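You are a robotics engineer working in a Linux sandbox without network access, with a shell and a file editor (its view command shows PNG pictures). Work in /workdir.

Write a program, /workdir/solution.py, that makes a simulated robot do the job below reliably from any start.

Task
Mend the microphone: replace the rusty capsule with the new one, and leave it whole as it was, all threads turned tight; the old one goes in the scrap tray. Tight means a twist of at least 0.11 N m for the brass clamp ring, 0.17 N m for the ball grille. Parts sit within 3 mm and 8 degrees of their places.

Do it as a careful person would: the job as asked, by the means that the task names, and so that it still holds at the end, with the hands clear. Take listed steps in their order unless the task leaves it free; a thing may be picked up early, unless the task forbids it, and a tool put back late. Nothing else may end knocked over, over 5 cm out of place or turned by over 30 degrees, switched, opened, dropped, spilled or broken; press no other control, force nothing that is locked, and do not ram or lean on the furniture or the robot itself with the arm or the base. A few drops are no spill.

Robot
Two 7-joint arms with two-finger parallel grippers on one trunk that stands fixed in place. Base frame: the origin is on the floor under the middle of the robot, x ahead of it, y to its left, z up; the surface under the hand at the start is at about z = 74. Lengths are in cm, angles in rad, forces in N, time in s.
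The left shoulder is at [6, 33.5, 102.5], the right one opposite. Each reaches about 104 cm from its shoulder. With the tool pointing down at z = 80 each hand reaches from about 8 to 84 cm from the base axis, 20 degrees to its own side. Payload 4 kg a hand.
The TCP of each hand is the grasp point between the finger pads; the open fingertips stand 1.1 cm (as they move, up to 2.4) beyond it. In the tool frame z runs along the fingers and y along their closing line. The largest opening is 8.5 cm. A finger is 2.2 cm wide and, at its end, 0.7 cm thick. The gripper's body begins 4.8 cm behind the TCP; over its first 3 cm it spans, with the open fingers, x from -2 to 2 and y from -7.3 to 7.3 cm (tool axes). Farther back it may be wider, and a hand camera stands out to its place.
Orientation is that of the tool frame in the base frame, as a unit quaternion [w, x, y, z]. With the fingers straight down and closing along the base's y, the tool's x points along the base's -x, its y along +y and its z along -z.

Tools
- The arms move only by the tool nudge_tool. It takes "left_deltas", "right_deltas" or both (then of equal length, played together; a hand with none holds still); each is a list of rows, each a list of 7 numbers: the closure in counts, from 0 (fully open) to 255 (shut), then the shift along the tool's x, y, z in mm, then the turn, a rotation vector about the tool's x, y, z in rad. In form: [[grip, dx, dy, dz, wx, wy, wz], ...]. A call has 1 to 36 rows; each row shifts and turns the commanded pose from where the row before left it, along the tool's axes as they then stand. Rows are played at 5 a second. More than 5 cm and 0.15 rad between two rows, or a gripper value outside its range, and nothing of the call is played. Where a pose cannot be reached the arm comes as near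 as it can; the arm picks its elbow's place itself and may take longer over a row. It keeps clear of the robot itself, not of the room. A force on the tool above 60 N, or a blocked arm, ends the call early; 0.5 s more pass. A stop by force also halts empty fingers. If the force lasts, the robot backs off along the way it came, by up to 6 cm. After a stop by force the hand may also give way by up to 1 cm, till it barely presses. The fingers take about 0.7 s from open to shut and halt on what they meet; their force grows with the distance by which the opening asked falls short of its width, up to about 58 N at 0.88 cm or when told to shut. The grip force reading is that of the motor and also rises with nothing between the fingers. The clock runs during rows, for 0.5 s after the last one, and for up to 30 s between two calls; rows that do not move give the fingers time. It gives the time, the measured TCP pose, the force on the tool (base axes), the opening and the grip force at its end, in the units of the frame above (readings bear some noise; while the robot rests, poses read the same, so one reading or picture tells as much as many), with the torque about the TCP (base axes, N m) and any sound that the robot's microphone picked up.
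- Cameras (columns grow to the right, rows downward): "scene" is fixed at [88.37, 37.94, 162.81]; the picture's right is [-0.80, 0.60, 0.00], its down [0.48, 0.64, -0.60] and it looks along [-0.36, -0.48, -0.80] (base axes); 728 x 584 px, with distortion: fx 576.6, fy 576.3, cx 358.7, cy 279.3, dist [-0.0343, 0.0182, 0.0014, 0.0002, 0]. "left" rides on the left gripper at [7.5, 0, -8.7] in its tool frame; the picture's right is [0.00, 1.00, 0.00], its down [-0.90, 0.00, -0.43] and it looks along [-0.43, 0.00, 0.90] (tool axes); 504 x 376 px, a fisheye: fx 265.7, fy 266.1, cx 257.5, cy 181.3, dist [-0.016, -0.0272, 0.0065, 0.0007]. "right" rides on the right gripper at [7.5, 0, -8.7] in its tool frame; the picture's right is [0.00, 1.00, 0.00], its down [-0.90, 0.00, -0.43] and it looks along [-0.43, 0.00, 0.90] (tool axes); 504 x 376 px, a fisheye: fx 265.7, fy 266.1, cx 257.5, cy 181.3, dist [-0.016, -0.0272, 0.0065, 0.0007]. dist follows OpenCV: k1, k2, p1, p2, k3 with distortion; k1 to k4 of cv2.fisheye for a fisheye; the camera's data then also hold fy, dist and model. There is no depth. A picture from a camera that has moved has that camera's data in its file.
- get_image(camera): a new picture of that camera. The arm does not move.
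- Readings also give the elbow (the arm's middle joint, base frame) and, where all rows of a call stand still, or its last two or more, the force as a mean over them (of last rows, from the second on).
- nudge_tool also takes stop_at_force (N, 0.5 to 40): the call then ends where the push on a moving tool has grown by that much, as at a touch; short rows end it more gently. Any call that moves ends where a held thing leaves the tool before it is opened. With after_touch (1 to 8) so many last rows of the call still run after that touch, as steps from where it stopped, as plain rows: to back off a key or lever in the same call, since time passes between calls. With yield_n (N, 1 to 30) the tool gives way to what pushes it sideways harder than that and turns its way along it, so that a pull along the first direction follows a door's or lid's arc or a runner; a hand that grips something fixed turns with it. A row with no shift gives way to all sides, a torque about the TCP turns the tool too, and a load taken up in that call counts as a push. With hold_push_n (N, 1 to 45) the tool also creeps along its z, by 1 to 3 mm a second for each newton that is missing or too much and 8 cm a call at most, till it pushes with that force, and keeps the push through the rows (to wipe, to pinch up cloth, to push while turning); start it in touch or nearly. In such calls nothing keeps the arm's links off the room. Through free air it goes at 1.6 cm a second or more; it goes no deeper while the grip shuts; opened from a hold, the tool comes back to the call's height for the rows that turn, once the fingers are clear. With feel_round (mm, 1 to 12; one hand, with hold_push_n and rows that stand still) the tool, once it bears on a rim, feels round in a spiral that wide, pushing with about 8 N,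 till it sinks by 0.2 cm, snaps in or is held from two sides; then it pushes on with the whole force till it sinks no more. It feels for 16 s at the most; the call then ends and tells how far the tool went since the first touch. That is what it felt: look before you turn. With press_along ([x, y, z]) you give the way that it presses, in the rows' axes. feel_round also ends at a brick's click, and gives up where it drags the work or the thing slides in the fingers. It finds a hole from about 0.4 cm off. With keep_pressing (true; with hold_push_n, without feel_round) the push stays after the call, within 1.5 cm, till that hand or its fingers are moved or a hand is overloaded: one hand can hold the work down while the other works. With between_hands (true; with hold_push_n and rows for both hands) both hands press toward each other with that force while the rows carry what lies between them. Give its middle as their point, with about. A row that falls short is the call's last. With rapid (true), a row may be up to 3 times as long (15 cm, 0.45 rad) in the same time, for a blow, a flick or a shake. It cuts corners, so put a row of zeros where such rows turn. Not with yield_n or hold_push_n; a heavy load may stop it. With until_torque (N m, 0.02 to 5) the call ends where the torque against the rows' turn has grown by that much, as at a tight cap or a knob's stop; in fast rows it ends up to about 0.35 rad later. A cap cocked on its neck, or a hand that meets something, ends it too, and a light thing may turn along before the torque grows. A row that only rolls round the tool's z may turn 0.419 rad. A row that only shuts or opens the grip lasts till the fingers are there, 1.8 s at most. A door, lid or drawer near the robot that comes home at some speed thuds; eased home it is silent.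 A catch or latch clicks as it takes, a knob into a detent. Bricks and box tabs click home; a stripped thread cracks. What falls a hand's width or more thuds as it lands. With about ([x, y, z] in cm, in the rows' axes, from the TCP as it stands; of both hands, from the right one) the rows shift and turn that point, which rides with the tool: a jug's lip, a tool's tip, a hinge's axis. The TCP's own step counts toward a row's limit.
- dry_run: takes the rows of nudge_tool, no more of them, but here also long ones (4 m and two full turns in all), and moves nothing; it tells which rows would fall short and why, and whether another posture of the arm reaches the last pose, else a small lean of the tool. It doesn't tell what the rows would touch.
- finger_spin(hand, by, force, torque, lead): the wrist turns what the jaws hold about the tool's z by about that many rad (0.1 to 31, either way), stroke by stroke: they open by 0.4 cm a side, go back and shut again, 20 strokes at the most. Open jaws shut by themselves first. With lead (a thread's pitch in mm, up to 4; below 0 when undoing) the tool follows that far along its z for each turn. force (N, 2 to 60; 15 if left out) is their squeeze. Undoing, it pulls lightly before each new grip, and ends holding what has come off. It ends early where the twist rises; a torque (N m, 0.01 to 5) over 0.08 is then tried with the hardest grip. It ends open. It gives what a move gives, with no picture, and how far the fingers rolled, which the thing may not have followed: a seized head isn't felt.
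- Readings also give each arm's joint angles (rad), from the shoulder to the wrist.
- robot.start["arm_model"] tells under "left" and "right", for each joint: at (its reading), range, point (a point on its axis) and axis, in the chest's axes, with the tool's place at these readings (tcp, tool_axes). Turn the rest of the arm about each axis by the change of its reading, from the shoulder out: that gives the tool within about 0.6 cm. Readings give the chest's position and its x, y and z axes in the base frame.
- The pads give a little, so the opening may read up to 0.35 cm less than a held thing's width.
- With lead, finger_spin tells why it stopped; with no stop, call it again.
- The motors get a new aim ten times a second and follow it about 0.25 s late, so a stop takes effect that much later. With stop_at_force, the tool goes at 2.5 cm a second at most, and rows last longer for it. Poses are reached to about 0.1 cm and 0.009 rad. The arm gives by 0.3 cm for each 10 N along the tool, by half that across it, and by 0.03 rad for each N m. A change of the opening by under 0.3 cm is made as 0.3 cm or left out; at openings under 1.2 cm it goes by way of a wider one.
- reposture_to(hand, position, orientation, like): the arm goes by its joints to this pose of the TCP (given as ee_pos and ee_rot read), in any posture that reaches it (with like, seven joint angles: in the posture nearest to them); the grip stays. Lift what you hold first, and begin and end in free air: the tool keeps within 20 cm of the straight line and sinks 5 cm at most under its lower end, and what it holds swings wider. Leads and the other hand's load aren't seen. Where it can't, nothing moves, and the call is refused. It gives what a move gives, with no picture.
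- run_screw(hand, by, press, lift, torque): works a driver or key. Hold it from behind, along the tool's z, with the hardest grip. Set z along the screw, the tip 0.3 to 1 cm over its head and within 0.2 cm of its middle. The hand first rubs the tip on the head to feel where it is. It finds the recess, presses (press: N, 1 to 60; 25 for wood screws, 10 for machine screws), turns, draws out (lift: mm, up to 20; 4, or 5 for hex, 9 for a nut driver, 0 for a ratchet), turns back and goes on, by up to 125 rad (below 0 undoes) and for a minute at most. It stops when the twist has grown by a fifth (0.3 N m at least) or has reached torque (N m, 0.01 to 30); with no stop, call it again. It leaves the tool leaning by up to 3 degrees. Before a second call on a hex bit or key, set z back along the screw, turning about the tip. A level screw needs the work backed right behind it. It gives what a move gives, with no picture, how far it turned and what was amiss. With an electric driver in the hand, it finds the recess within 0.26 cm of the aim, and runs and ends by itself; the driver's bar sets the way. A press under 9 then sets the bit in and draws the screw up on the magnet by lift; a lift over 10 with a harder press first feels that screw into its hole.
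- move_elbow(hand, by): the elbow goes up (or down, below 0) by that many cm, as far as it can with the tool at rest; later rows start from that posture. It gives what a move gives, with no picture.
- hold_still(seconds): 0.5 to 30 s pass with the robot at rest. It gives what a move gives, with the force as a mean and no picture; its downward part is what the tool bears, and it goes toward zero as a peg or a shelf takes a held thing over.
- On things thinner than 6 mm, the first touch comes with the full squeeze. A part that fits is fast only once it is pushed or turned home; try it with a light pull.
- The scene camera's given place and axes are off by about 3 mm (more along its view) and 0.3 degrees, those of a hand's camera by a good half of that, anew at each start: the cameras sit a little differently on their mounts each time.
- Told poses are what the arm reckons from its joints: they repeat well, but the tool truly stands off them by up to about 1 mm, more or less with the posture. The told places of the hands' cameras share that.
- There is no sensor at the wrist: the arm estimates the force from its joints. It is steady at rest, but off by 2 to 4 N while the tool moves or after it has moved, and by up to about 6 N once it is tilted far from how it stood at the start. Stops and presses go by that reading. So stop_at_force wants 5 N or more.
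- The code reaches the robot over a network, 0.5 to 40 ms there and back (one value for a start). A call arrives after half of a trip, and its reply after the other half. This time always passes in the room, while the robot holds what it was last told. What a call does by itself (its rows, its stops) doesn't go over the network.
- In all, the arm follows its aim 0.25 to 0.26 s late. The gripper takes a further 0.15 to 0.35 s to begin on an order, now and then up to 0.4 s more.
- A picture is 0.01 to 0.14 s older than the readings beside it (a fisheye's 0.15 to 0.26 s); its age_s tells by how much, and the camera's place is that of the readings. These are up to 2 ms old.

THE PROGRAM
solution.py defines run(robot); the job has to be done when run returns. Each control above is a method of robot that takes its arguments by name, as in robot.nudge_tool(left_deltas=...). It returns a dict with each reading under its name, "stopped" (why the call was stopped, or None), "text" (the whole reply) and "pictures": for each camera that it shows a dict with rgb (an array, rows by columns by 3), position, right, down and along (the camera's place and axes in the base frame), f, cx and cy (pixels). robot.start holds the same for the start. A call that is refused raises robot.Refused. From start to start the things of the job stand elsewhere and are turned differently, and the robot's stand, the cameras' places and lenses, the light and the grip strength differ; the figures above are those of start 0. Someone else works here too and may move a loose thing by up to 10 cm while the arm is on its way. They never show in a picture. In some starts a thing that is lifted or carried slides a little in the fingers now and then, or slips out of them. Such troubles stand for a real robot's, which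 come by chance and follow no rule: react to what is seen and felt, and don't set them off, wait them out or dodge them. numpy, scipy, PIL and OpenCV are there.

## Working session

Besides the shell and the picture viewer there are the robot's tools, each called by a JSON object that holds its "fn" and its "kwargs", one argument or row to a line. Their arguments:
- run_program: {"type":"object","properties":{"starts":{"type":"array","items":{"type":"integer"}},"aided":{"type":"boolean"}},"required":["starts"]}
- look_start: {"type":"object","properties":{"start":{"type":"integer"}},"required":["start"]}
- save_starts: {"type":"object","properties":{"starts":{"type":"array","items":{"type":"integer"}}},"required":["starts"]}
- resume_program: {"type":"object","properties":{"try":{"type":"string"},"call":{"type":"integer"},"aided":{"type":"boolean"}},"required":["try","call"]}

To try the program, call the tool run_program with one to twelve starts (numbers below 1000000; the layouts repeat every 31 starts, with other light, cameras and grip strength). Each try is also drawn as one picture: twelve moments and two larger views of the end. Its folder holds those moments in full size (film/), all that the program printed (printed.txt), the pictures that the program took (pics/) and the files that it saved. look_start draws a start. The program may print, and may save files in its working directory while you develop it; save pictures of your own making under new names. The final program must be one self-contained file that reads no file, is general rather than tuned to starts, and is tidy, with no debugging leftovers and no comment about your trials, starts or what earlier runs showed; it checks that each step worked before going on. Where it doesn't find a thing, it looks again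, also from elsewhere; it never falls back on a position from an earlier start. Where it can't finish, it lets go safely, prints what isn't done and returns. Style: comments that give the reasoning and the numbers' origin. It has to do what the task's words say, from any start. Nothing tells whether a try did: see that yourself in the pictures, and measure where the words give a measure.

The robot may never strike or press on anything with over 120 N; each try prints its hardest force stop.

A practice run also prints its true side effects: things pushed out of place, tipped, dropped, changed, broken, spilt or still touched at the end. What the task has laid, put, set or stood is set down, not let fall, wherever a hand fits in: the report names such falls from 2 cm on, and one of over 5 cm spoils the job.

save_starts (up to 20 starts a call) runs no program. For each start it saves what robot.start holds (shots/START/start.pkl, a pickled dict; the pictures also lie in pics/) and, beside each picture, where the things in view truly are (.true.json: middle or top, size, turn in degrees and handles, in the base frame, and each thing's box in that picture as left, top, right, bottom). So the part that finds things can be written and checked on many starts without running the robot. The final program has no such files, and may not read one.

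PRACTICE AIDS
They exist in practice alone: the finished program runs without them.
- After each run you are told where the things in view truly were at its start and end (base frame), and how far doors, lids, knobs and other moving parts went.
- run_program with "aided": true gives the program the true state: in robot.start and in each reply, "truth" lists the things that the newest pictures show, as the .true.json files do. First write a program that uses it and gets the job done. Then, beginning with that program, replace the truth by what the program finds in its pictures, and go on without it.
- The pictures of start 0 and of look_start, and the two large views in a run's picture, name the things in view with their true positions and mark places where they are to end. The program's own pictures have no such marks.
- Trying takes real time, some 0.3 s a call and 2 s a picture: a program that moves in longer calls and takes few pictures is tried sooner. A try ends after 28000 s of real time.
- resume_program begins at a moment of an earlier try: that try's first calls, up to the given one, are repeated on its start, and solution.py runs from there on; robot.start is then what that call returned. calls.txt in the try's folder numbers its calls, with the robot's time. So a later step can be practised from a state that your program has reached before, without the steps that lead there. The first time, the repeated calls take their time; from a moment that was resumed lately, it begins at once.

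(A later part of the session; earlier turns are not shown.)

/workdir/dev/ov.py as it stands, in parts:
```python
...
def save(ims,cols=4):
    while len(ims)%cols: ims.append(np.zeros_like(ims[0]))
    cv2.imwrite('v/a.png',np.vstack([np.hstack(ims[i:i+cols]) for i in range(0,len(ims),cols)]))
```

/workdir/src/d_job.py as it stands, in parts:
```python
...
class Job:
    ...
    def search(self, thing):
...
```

{"fn": "run_program", "kwargs": {
  "starts": [309,310,311,312,313,314,315,316,317,318,319,320]
}}

```text
start 309: the program ran to its end; ended at 475 s after 250 calls; force stops 0; side effects: none; picture: runs/048_start309/film.png
truly, at the start (base frame, cm): new capsule middle [63.0, -27.5, 76.7], turned 123.0 degrees; ball grille middle [59.0, -9.0, 89.7], turned 90.0 degrees; scrap tray top [54.2, 13.6, 74.4], turned 109.0 degrees; microphone leaflet middle [34.0, -6.5, 87.3], turned 83.0 degrees; microphone handle middle [59.0, -9.0, 82.0], turned 90.0 degrees; scrap tray middle [54.2, 13.6, 75.2], turned 109.0 degrees
truly, at the end (base frame, cm): new capsule middle [59.0, -9.0, 89.3], turned 126.0 degrees; ball grille middle [59.0, -9.0, 89.7], turned -69.0 degrees; rusty capsule middle [54.0, 13.7, 76.2], turned 89.0 degrees; scrap tray top [54.2, 13.7, 74.4], turned 109.0 degrees; microphone handle middle [59.0, -9.0, 82.0], turned 89.0 degrees; service stand middle [59.0, -9.0, 76.8], turned 90.0 degrees; capsule block middle [63.0, -27.4, 74.9], turned 123.0 degrees; microphone leaflet middle [34.0, -6.5, 87.3], turned 83.0 degrees; scrap tray middle [54.2, 13.7, 75.2], turned 109.0 degrees
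The clamp ring is tight: 0.29 N m after 12.9 rad.
The ball grille is tight: 0.40 N m after 15.8 rad.
The microphone is mended.

start 310: the program ran to its end; ended at 514 s after 260 calls; force stops 0; side effects: none; picture: runs/048_start310/film.png
truly, at the start (base frame, cm): new capsule middle [55.9, -19.2, 76.7], turned 54.0 degrees; ball grille middle [59.0, -4.0, 89.7], turned 90.0 degrees; scrap tray top [57.3, 21.7, 74.4], turned 82.0 degrees; microphone handle middle [59.0, -4.0, 82.0], turned 90.0 degrees; microphone leaflet middle [33.9, -12.4, 87.3], turned 89.0 degrees; scrap tray middle [57.3, 21.7, 75.2], turned 82.0 degrees; service stand middle [59.0, -4.0, 76.8], turned 90.0 degrees; capsule block middle [55.9, -19.2, 74.9], turned 54.0 degrees
truly, at the end (base frame, cm): new capsule middle [59.0, -3.9, 89.3], turned 52.0 degrees; ball grille middle [59.0, -3.9, 89.7], turned -143.0 degrees; rusty capsule middle [57.2, 21.6, 76.2], turned 105.0 degrees; scrap tray top [57.4, 21.7, 74.4], turned 82.0 degrees; microphone handle middle [59.0, -3.9, 82.0], turned 91.0 degrees; capsule block middle [55.9, -19.2, 74.9], turned 54.0 degrees; service stand middle [59.0, -3.9, 76.8], turned 90.0 degrees; microphone leaflet middle [33.9, -12.4, 87.3], turned 89.0 degrees
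The clamp ring is tight: 0.46 N m after 12.8 rad.
Trouble: the ball grille is askew in the fingers.
The ball grille is tight: 0.33 N m after 15.6 rad.
The microphone is mended.

start 311: the program ran to its end; ended at 511 s after 246 calls; force stops 0; side effects: none; picture: runs/048_start311/film.png
truly, at the start (base frame, cm): new capsule middle [66.9, -14.6, 76.7], turned 75.0 degrees; ball grille middle [64.0, 1.0, 89.7], turned 90.0 degrees; scrap tray top [68.7, 19.5, 74.4], turned 114.0 degrees; microphone leaflet middle [38.0, -1.3, 87.3], turned 93.0 degrees; microphone handle middle [64.0, 1.0, 82.0], turned 90.0 degrees; scrap tray middle [68.7, 19.5, 75.2], turned 114.0 degrees; service stand middle [64.0, 1.0, 76.8], turned 90.0 degrees
truly, at the end (base frame, cm): new capsule middle [64.0, 0.9, 89.3], turned 73.0 degrees; ball grille middle [64.0, 0.9, 89.7], turned 18.0 degrees; rusty capsule middle [66.8, 18.4, 75.5], turned 109.0 degrees; scrap tray top [68.7, 19.5, 74.4], turned 114.0 degrees; microphone handle middle [64.0, 0.9, 82.0], turned 88.0 degrees; capsule block middle [66.9, -14.6, 74.9], turned 75.0 degrees; service stand middle [64.0, 0.9, 76.8], turned 90.0 degrees; microphone leaflet middle [38.0, -1.3, 87.3], turned 93.0 degrees; scrap tray middle [68.7, 19.5, 75.2], turned 114.0 degrees
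The clamp ring is tight: 0.44 N m after 13.2 rad.
The ball grille is tight: 0.61 N m after 15.9 rad.
The microphone is mended.

start 312: the program ran to its end; ended at 454 s after 219 calls; force stops 0; side effects: none; picture: runs/048_start312/film.png
truly, at the start (base frame, cm): new capsule middle [63.0, -11.1, 76.7], turned 62.0 degrees; ball grille middle [64.0, 1.0, 89.7], turned 90.0 degrees; scrap tray top [68.8, 22.2, 74.4], turned 70.0 degrees; microphone leaflet middle [42.8, -0.8, 87.3], turned 101.0 degrees; microphone handle middle [64.0, 1.0, 82.0], turned 90.0 degrees
truly, at the end (base frame, cm): new capsule middle [64.1, 1.0, 89.3], turned 62.0 degrees; ball grille middle [64.1, 1.0, 89.7], turned 27.0 degrees; rusty capsule middle [66.1, 20.6, 75.5], turned 135.0 degrees; scrap tray top [68.8, 22.2, 74.4], turned 70.0 degrees; microphone handle middle [64.1, 1.0, 82.0], turned 90.0 degrees; capsule block middle [62.9, -11.0, 74.9], turned 62.0 degrees; service stand middle [64.1, 1.0, 76.8], turned 90.0 degrees; microphone leaflet middle [42.8, -0.8, 87.3], turned 101.0 degrees; scrap tray middle [68.8, 22.2, 75.2], turned 70.0 degrees
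The clamp ring is tight: 0.34 N m after 12.6 rad.
The ball grille is tight: 0.26 N m after 15.6 rad.
The microphone is mended.

start 313: the program ran to its end; ended at 494 s after 245 calls; force stops 0; side effects: none; picture: runs/048_start313/film.png
truly, at the start (base frame, cm): new capsule middle [62.2, -28.2, 76.7], turned 71.0 degrees; ball grille middle [59.0, -9.0, 89.7], turned 90.0 degrees; scrap tray top [61.9, 16.6, 74.4], turned 68.0 degrees; microphone leaflet middle [38.3, -4.9, 87.3], turned 85.0 degrees; microphone handle middle [59.0, -9.0, 82.0], turned 90.0 degrees; scrap tray middle [61.9, 16.6, 75.2], turned 68.0 degrees; service stand middle [59.0, -9.0, 76.8], turned 90.0 degrees
truly, at the end (base frame, cm): new capsule middle [59.0, -8.9, 89.3], turned 65.0 degrees; ball grille middle [59.0, -8.9, 89.7], turned -59.0 degrees; rusty capsule middle [61.7, 16.7, 76.2], turned 92.0 degrees; scrap tray top [62.0, 16.6, 74.4], turned 68.0 degrees; microphone handle middle [59.0, -8.9, 82.0], turned 83.0 degrees; service stand middle [59.0, -9.0, 76.8], turned 90.0 degrees; capsule block middle [62.2, -28.2, 74.9], turned 71.0 degrees; microphone leaflet middle [38.3, -4.9, 87.3], turned 85.0 degrees
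The clamp ring is tight: 0.38 N m after 13.1 rad.
The ball grille is tight: 0.30 N m after 15.8 rad.
The microphone is mended.

start 314: the program ran to its end; ended at 481 s after 244 calls; force stops 0; side effects: none; picture: runs/048_start314/film.png
truly, at the start (base frame, cm): new capsule middle [64.3, -20.8, 76.7], turned 94.0 degrees; ball grille middle [59.0, -4.0, 89.7], turned 90.0 degrees; scrap tray top [64.3, 17.6, 74.4], turned 109.0 degrees; microphone leaflet middle [36.2, -12.0, 87.3], turned 80.0 degrees; microphone handle middle [59.0, -4.0, 82.0], turned 90.0 degrees; capsule block middle [64.3, -20.8, 74.9], turned 94.0 degrees; service stand middle [59.0, -4.0, 76.8], turned 90.0 degrees
truly, at the end (base frame, cm): new capsule middle [59.0, -4.0, 89.3], turned 100.0 degrees; ball grille middle [59.0, -4.0, 89.7], turned -63.0 degrees; rusty capsule middle [64.2, 17.7, 76.2], turned 90.0 degrees; scrap tray top [64.3, 17.6, 74.4], turned 109.0 degrees; microphone handle middle [59.0, -4.0, 82.0], turned 90.0 degrees; capsule block middle [64.3, -20.8, 74.9], turned 94.0 degrees; service stand middle [59.0, -4.0, 76.8], turned 90.0 degrees; microphone leaflet middle [36.2, -12.0, 87.3], turned 80.0 degrees; scrap tray middle [64.3, 17.6, 75.2], turned 109.0 degrees
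The clamp ring is tight: 0.53 N m after 12.8 rad.
The ball grille is tight: 0.28 N m after 15.6 rad.
The microphone is mended.

start 315: the program ran to its end; ended at 612 s after 309 calls; force stops 0; side effects: none; picture: runs/048_start315/film.png
truly, at the start (base frame, cm): new capsule middle [63.8, -24.1, 76.7], turned 100.0 degrees; ball grille middle [59.0, -9.0, 89.7], turned 90.0 degrees; scrap tray top [59.5, 13.1, 74.4], turned 98.0 degrees; microphone leaflet middle [36.9, -10.4, 87.3], turned 97.0 degrees; microphone handle middle [59.0, -9.0, 82.0], turned 90.0 degrees; capsule block middle [63.8, -24.1, 74.9], turned 100.0 degrees; service stand middle [59.0, -9.0, 76.8], turned 90.0 degrees
truly, at the end (base frame, cm): new capsule middle [59.0, -9.0, 89.3], turned 101.0 degrees; ball grille middle [59.0, -9.0, 89.7], turned 105.0 degrees; rusty capsule middle [59.3, 13.1, 76.2], turned 90.0 degrees; scrap tray top [59.5, 13.2, 74.4], turned 98.0 degrees; microphone handle middle [59.0, -9.0, 82.0], turned 90.0 degrees; capsule block middle [63.8, -24.1, 74.9], turned 100.0 degrees; service stand middle [59.0, -9.0, 76.8], turned 90.0 degrees; microphone leaflet middle [36.5, -10.5, 87.3], turned 97.0 degrees; scrap tray middle [59.5, 13.2, 75.2], turned 98.0 degrees
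The clamp ring is tight: 0.37 N m after 13.1 rad.
Trouble: the right arm stopped in row 5 (right hand): the held thing left the tool; the commanded pose is now the measured one.
Trouble: the ball grille had fallen over.
The ball grille is tight: 0.29 N m after 15.8 rad.
The microphone is mended.

start 316: the program ran to its end; ended at 494 s after 248 calls; force stops 0; side effects: none; picture: runs/048_start316/film.png
truly, at the start (base frame, cm): new capsule middle [61.8, -24.3, 76.7], turned 61.0 degrees; ball grille middle [59.0, -9.0, 89.7], turned 90.0 degrees; scrap tray top [62.1, 11.8, 74.4], turned 76.0 degrees; microphone handle middle [59.0, -9.0, 82.0], turned 90.0 degrees; microphone leaflet middle [36.5, -5.1, 87.3], turned 79.0 degrees; capsule block middle [61.8, -24.3, 74.9], turned 61.0 degrees; service stand middle [59.0, -9.0, 76.8], turned 90.0 degrees
truly, at the end (base frame, cm): new capsule middle [59.1, -9.0, 89.3], turned 60.0 degrees; ball grille middle [59.1, -9.0, 89.7], turned -61.0 degrees; rusty capsule middle [62.0, 11.8, 76.2], turned 91.0 degrees; scrap tray top [62.2, 11.9, 74.4], turned 76.0 degrees; microphone handle middle [59.1, -9.0, 82.0], turned 90.0 degrees; capsule block middle [61.8, -24.3, 74.9], turned 61.0 degrees; service stand middle [59.0, -9.0, 76.8], turned 90.0 degrees; microphone leaflet middle [36.5, -5.1, 87.3], turned 79.0 degrees; scrap tray middle [62.2, 11.9, 75.2], turned 76.0 degrees
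The clamp ring is tight: 0.59 N m after 12.8 rad.
The ball grille is tight: 0.27 N m after 15.8 rad.
The microphone is mended.

start 317: the program ran to its end; ended at 472 s after 237 calls; force stops 0; side effects: none; picture: runs/048_start317/film.png
truly, at the start (base frame, cm): new capsule middle [59.9, -22.9, 76.7], turned 110.0 degrees; ball grille middle [59.0, -9.0, 89.7], turned 90.0 degrees; scrap tray top [59.7, 14.5, 74.4], turned 102.0 degrees; microphone leaflet middle [39.0, -11.8, 87.3], turned 90.0 degrees; microphone handle middle [59.0, -9.0, 82.0], turned 90.0 degrees; scrap tray middle [59.7, 14.5, 75.2], turned 102.0 degrees; capsule block middle [59.9, -22.9, 74.9], turned 110.0 degrees; service stand middle [59.0, -9.0, 76.8], turned 90.0 degrees
truly, at the end (base frame, cm): new capsule middle [59.0, -9.0, 89.3], turned 109.0 degrees; ball grille middle [59.0, -9.0, 89.7], turned -54.0 degrees; rusty capsule middle [59.5, 14.5, 76.2], turned 99.0 degrees; scrap tray top [59.8, 14.5, 74.4], turned 102.0 degrees; microphone handle middle [59.0, -9.0, 82.0], turned 92.0 degrees; capsule block middle [59.9, -22.9, 74.9], turned 110.0 degrees; microphone leaflet middle [39.0, -11.8, 87.3], turned 90.0 degrees; service stand middle [59.0, -9.0, 76.8], turned 90.0 degrees; scrap tray middle [59.8, 14.5, 75.2], turned 102.0 degrees
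The clamp ring is tight: 0.55 N m after 12.8 rad.
The ball grille is tight: 0.35 N m after 15.6 rad.
The microphone is mended.

start 318: the program ran to its end; ended at 480 s after 237 calls; force stops 0; side effects: none; picture: runs/048_start318/film.png
truly, at the start (base frame, cm): new capsule middle [61.0, -17.2, 76.7], turned 70.0 degrees; ball grille middle [59.0, -4.0, 89.7], turned 90.0 degrees; scrap tray top [63.2, 17.1, 74.4], turned 57.0 degrees; microphone leaflet middle [36.6, -1.5, 87.3], turned 103.0 degrees; microphone handle middle [59.0, -4.0, 82.0], turned 90.0 degrees; scrap tray middle [63.2, 17.1, 75.2], turned 57.0 degrees; capsule block middle [61.0, -17.2, 74.9], turned 70.0 degrees; service stand middle [59.0, -4.0, 76.8], turned 90.0 degrees
truly, at the end (base frame, cm): new capsule middle [59.0, -4.0, 89.3], turned 71.0 degrees; ball grille middle [59.0, -4.0, 89.7], turned -72.0 degrees; rusty capsule middle [63.0, 17.2, 76.2], turned 92.0 degrees; scrap tray top [63.2, 17.1, 74.4], turned 57.0 degrees; microphone handle middle [59.0, -4.0, 82.0], turned 90.0 degrees; capsule block middle [61.0, -17.2, 74.9], turned 70.0 degrees; service stand middle [59.0, -4.0, 76.8], turned 90.0 degrees; microphone leaflet middle [36.6, -1.5, 87.3], turned 103.0 degrees; scrap tray middle [63.2, 17.1, 75.2], turned 57.0 degrees
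The clamp ring is tight: 0.52 N m after 12.8 rad.
The ball grille is tight: 0.33 N m after 15.8 rad.
The microphone is mended.

start 319: the program ran to its end; ended at 470 s after 233 calls; force stops 0; side effects: none; picture: runs/048_start319/film.png
truly, at the start (base frame, cm): new capsule middle [70.9, -30.6, 76.7], turned 81.0 degrees; ball grille middle [69.0, -14.0, 89.7], turned 90.0 degrees; scrap tray top [71.6, 3.0, 74.4], turned 111.0 degrees; microphone leaflet middle [49.6, -9.0, 87.3], turned 92.0 degrees; microphone handle middle [69.0, -14.0, 82.0], turned 90.0 degrees; capsule block middle [70.9, -30.6, 74.9], turned 81.0 degrees; service stand middle [69.0, -14.0, 76.8], turned 90.0 degrees
truly, at the end (base frame, cm): new capsule middle [69.1, -14.0, 89.3], turned 79.0 degrees; ball grille middle [69.1, -14.0, 89.7], turned 27.0 degrees; rusty capsule middle [71.6, 3.1, 76.2], turned 90.0 degrees; scrap tray top [71.7, 3.1, 74.4], turned 111.0 degrees; microphone handle middle [69.1, -14.0, 82.0], turned 89.0 degrees; capsule block middle [70.8, -30.6, 74.9], turned 81.0 degrees; service stand middle [69.1, -14.0, 76.8], turned 90.0 degrees; microphone leaflet middle [49.6, -9.0, 87.3], turned 92.0 degrees; scrap tray middle [71.7, 3.1, 75.2], turned 111.0 degrees
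The clamp ring is tight: 0.49 N m after 12.8 rad.
The ball grille is tight: 0.38 N m after 15.9 rad.
The microphone is mended.

start 320: the program ran to its end; ended at 469 s after 233 calls; force stops 0; side effects: none; picture: runs/048_start320/film.png
truly, at the start (base frame, cm): new capsule middle [62.0, -19.1, 76.7], turned 89.0 degrees; ball grille middle [59.0, -4.0, 89.7], turned 90.0 degrees; scrap tray top [60.0, 17.5, 74.4], turned 57.0 degrees; microphone leaflet middle [36.6, -4.8, 87.3], turned 80.0 degrees; microphone handle middle [59.0, -4.0, 82.0], turned 90.0 degrees; scrap tray middle [60.0, 17.5, 75.2], turned 57.0 degrees
truly, at the end (base frame, cm): new capsule middle [59.0, -4.0, 89.3], turned 88.0 degrees; ball grille middle [59.0, -4.0, 89.7], turned -61.0 degrees; rusty capsule middle [60.0, 17.6, 76.2], turned 89.0 degrees; scrap tray top [60.0, 17.5, 74.4], turned 57.0 degrees; microphone handle middle [59.0, -4.0, 82.0], turned 88.0 degrees; capsule block middle [61.9, -19.1, 74.9], turned 89.0 degrees; service stand middle [59.1, -4.0, 76.8], turned 90.0 degrees; microphone leaflet middle [36.6, -4.8, 87.3], turned 80.0 degrees; scrap tray middle [60.0, 17.5, 75.2], turned 57.0 degrees
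The clamp ring is tight: 0.48 N m after 12.8 rad.
The ball grille is tight: 0.30 N m after 15.6 rad.
The microphone is mended.
```

```bash
cd /workdir; cmp solution.py keep/sol_048.py && echo "solution.py is the build of run 048"; for s in 310 313 315; do echo == $s; cat runs/048_start$s/printed.txt; ls runs/048_start$s/pics | tr '\n' ' ' | sed 's/[0-9a-z_]*.json //g'; echo; done
```

```text
solution.py is the build of run 048
== 310
The clamp ring is tight: 0.46 N m after 12.8 rad.
Trouble: the ball grille is askew in the fingers.
The ball grille is tight: 0.33 N m after 15.6 rad.
The microphone is mended.
000_left.png 000_right.png 000_scene.png 006_right.png 009_right.png 011_right.png 014_right.png 017_right.png 020_right.png 022_right.png 050_right.png 065_right.png 090_right.png 110_right.png 112_right.png 118_right.png 121_right.png 123_right.png 125_right.png 127_right.png 131_right.png 133_right.png 135_right.png 143_right.png 154_right.png 156_right.png 164_right.png 205_right.png 207_right.png 223_right.png 226_right.png 228_right.png 235_right.png 239_right.png 246_right.png 248_right.png 251_right.png 253_right.png 255_right.png 262_right.png 302_right.png 
== 313
The clamp ring is tight: 0.38 N m after 13.1 rad.
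The ball grille is tight: 0.30 N m after 15.8 rad.
The microphone is mended.
000_left.png 000_right.png 000_scene.png 006_right.png 009_right.png 011_right.png 014_right.png 017_right.png 045_right.png 060_right.png 085_right.png 105_right.png 107_right.png 113_right.png 115_right.png 118_right.png 120_right.png 122_right.png 125_right.png 128_right.png 130_right.png 138_right.png 149_right.png 151_right.png 159_right.png 206_right.png 208_right.png 224_right.png 226_right.png 228_right.png 235_right.png 285_right.png 
== 315
The clamp ring is tight: 0.37 N m after 13.1 rad.
Trouble: the right arm stopped in row 5 (right hand): the held thing left the tool; the commanded pose is now the measured one.
Trouble: the ball grille had fallen over.
The ball grille is tight: 0.29 N m after 15.8 rad.
The microphone is mended.
000_left.png 000_right.png 000_scene.png 006_right.png 009_right.png 011_right.png 014_right.png 017_right.png 020_right.png 047_right.png 062_right.png 087_right.png 107_right.png 109_right.png 115_right.png 117_right.png 120_right.png 122_right.png 124_right.png 127_right.png 130_right.png 132_right.png 140_right.png 150_right.png 152_right.png 160_right.png 207_right.png 209_right.png 225_right.png 227_right.png 230_right.png 242_right.png 247_scene.png 249_right.png 251_right.png 253_right.png 255_right.png 257_right.png 264_right.png 282_right.png 284_right.png 287_right.png 289_right.png 292_right.png 294_right.png 296_right.png 298_right.png 300_right.png 303_right.png 310_right.png 353_right.png 
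```

View /workdir/runs/048_start315/film.png

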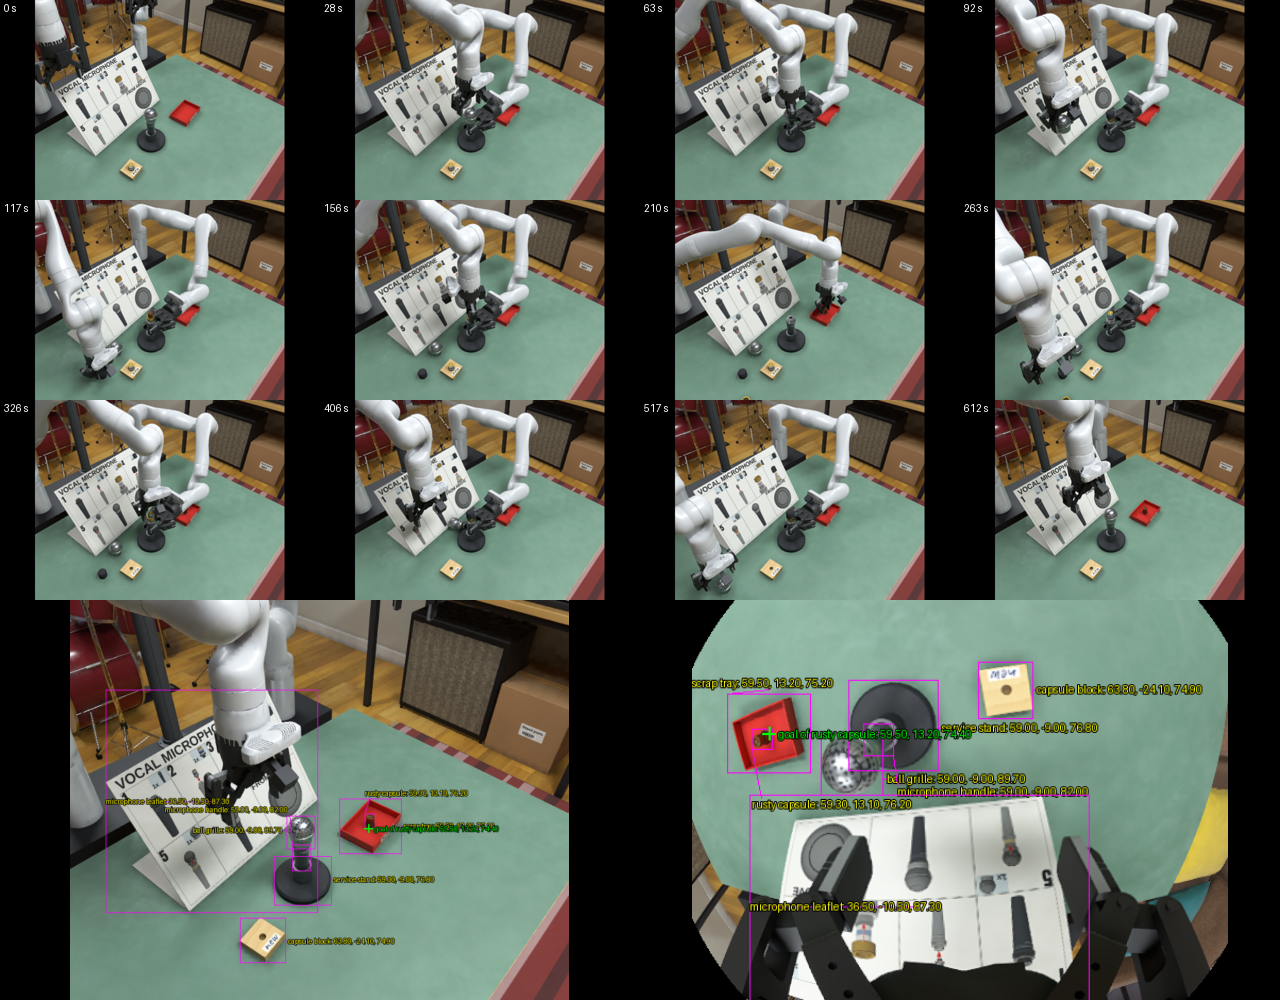

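```bash
cd /workdir; python3 - <<'E'
from PIL import Image, ImageDraw
L=[('315',n) for n in ('230_right','242_right','247_scene','249_right','257_right','264_right','284_right','303_right')]+[('310',n) for n in ('228_right','235_right','251_right','262_right')]
W,H=420,313
im=Image.new('RGB',(4*W,3*H))
for i,(s,n) in enumerate(L):
    p=Image.open(f'runs/048_start{s}/pics/{n}.png').convert('RGB').resize((W,H)); ImageDraw.Draw(p).text((4,4),s+' '+n,fill='yellow'); im.paste(p,(i%4*W,i//4*H))
im.save('v/slips048.png')
E
```

```text
(no output)
```

View /workdir/v/slips048.png

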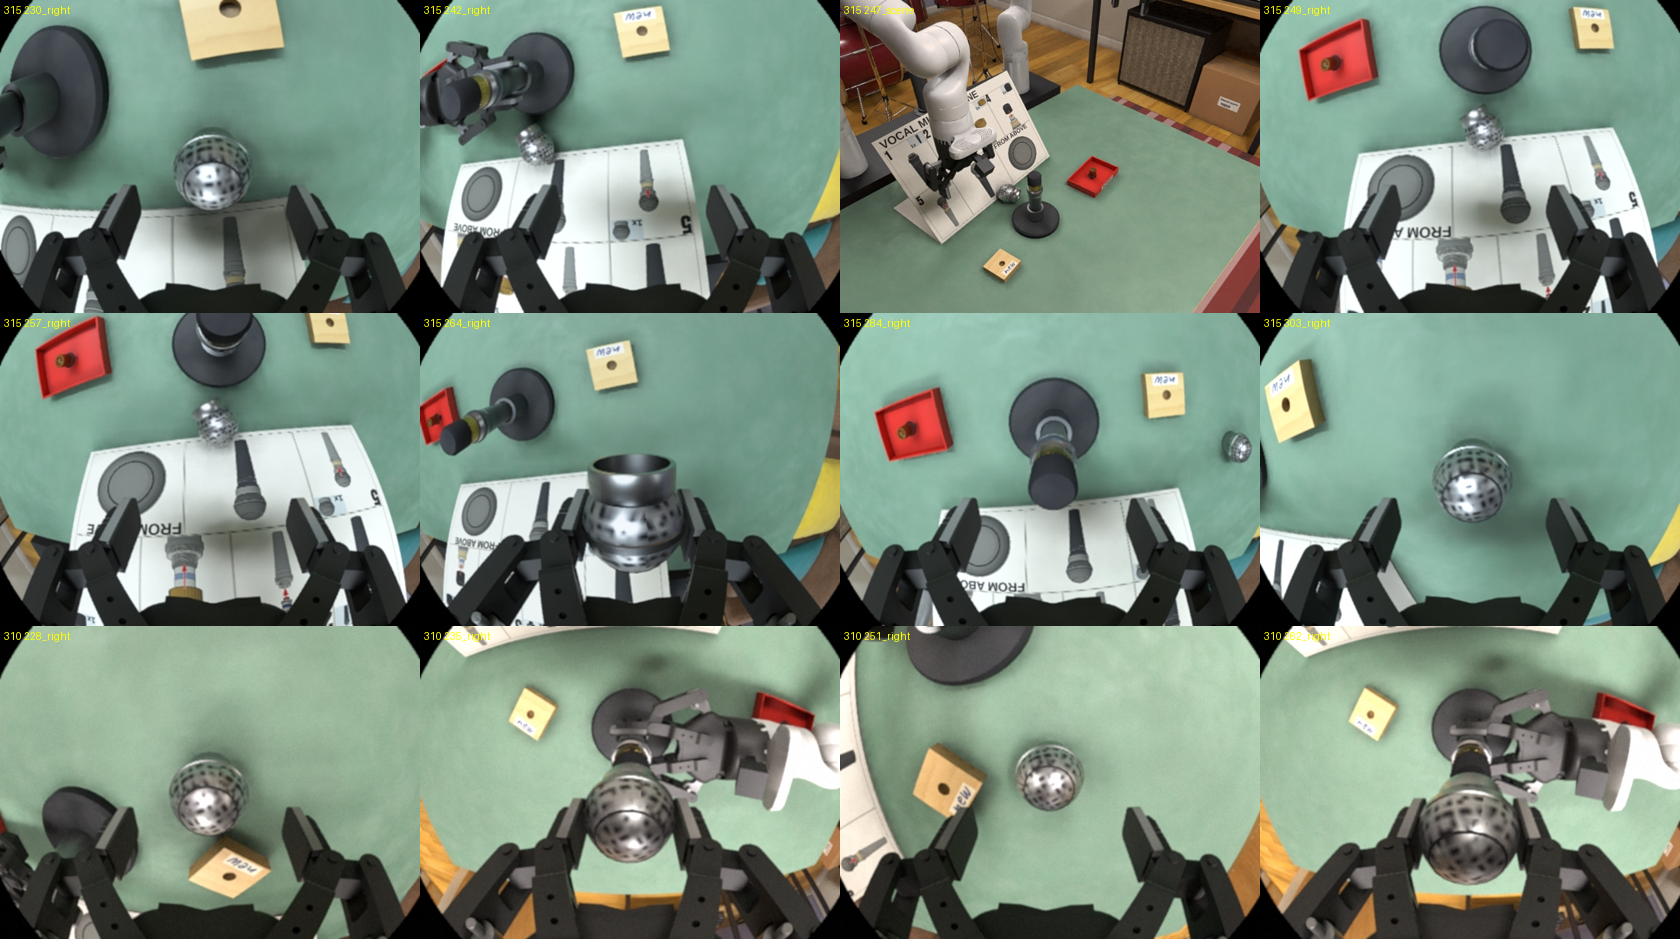

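```bash
cd /workdir; cat > dev/check.py <<'E'
# montage: per start, the hand's picture once the filter is on, and the last film frame
import sys,glob,re,json,numpy as np
from PIL import Image, ImageDraw
runs=sorted(glob.glob(f'runs/{sys.argv[1]}_start*')); W,H=300,240
im=Image.new('RGB',(6*W,((len(runs)+2)//3)*H))
for i,r in enumerate(runs):
    pics=sorted(glob.glob(r+'/pics/*_right.png')); n=[int(re.search(r'(\d+)_right',p).group(1)) for p in pics]
    gaps=[k for k in range(len(n)-1) if n[k+1]-n[k]>=30]      # the two long gaps are the two screwings
    k=gaps[-2]+3 if len(gaps)>=2 else -1                       # search, close look, then the look at the seated filter
    a=Image.open(pics[k]).convert('RGB').crop((127,20,377,220)).resize((W,H))
    b=Image.open(sorted(glob.glob(r+'/film/*.png'))[-1]).convert('RGB'); w,h=b.size
    b=b.crop((int(.15*w),int(.2*h),int(.9*w),int(.95*h))).resize((W,H))
    ImageDraw.Draw(a).text((4,4),r[-3:]+' #'+str(n[k]),fill='yellow')
    im.paste(a,(i%3*2*W,i//3*H)); im.paste(b,((i%3*2+1)*W,i//3*H))
im.save('v/check.png')
E
python3 dev/check.py 048
```

```text
(no output)
```

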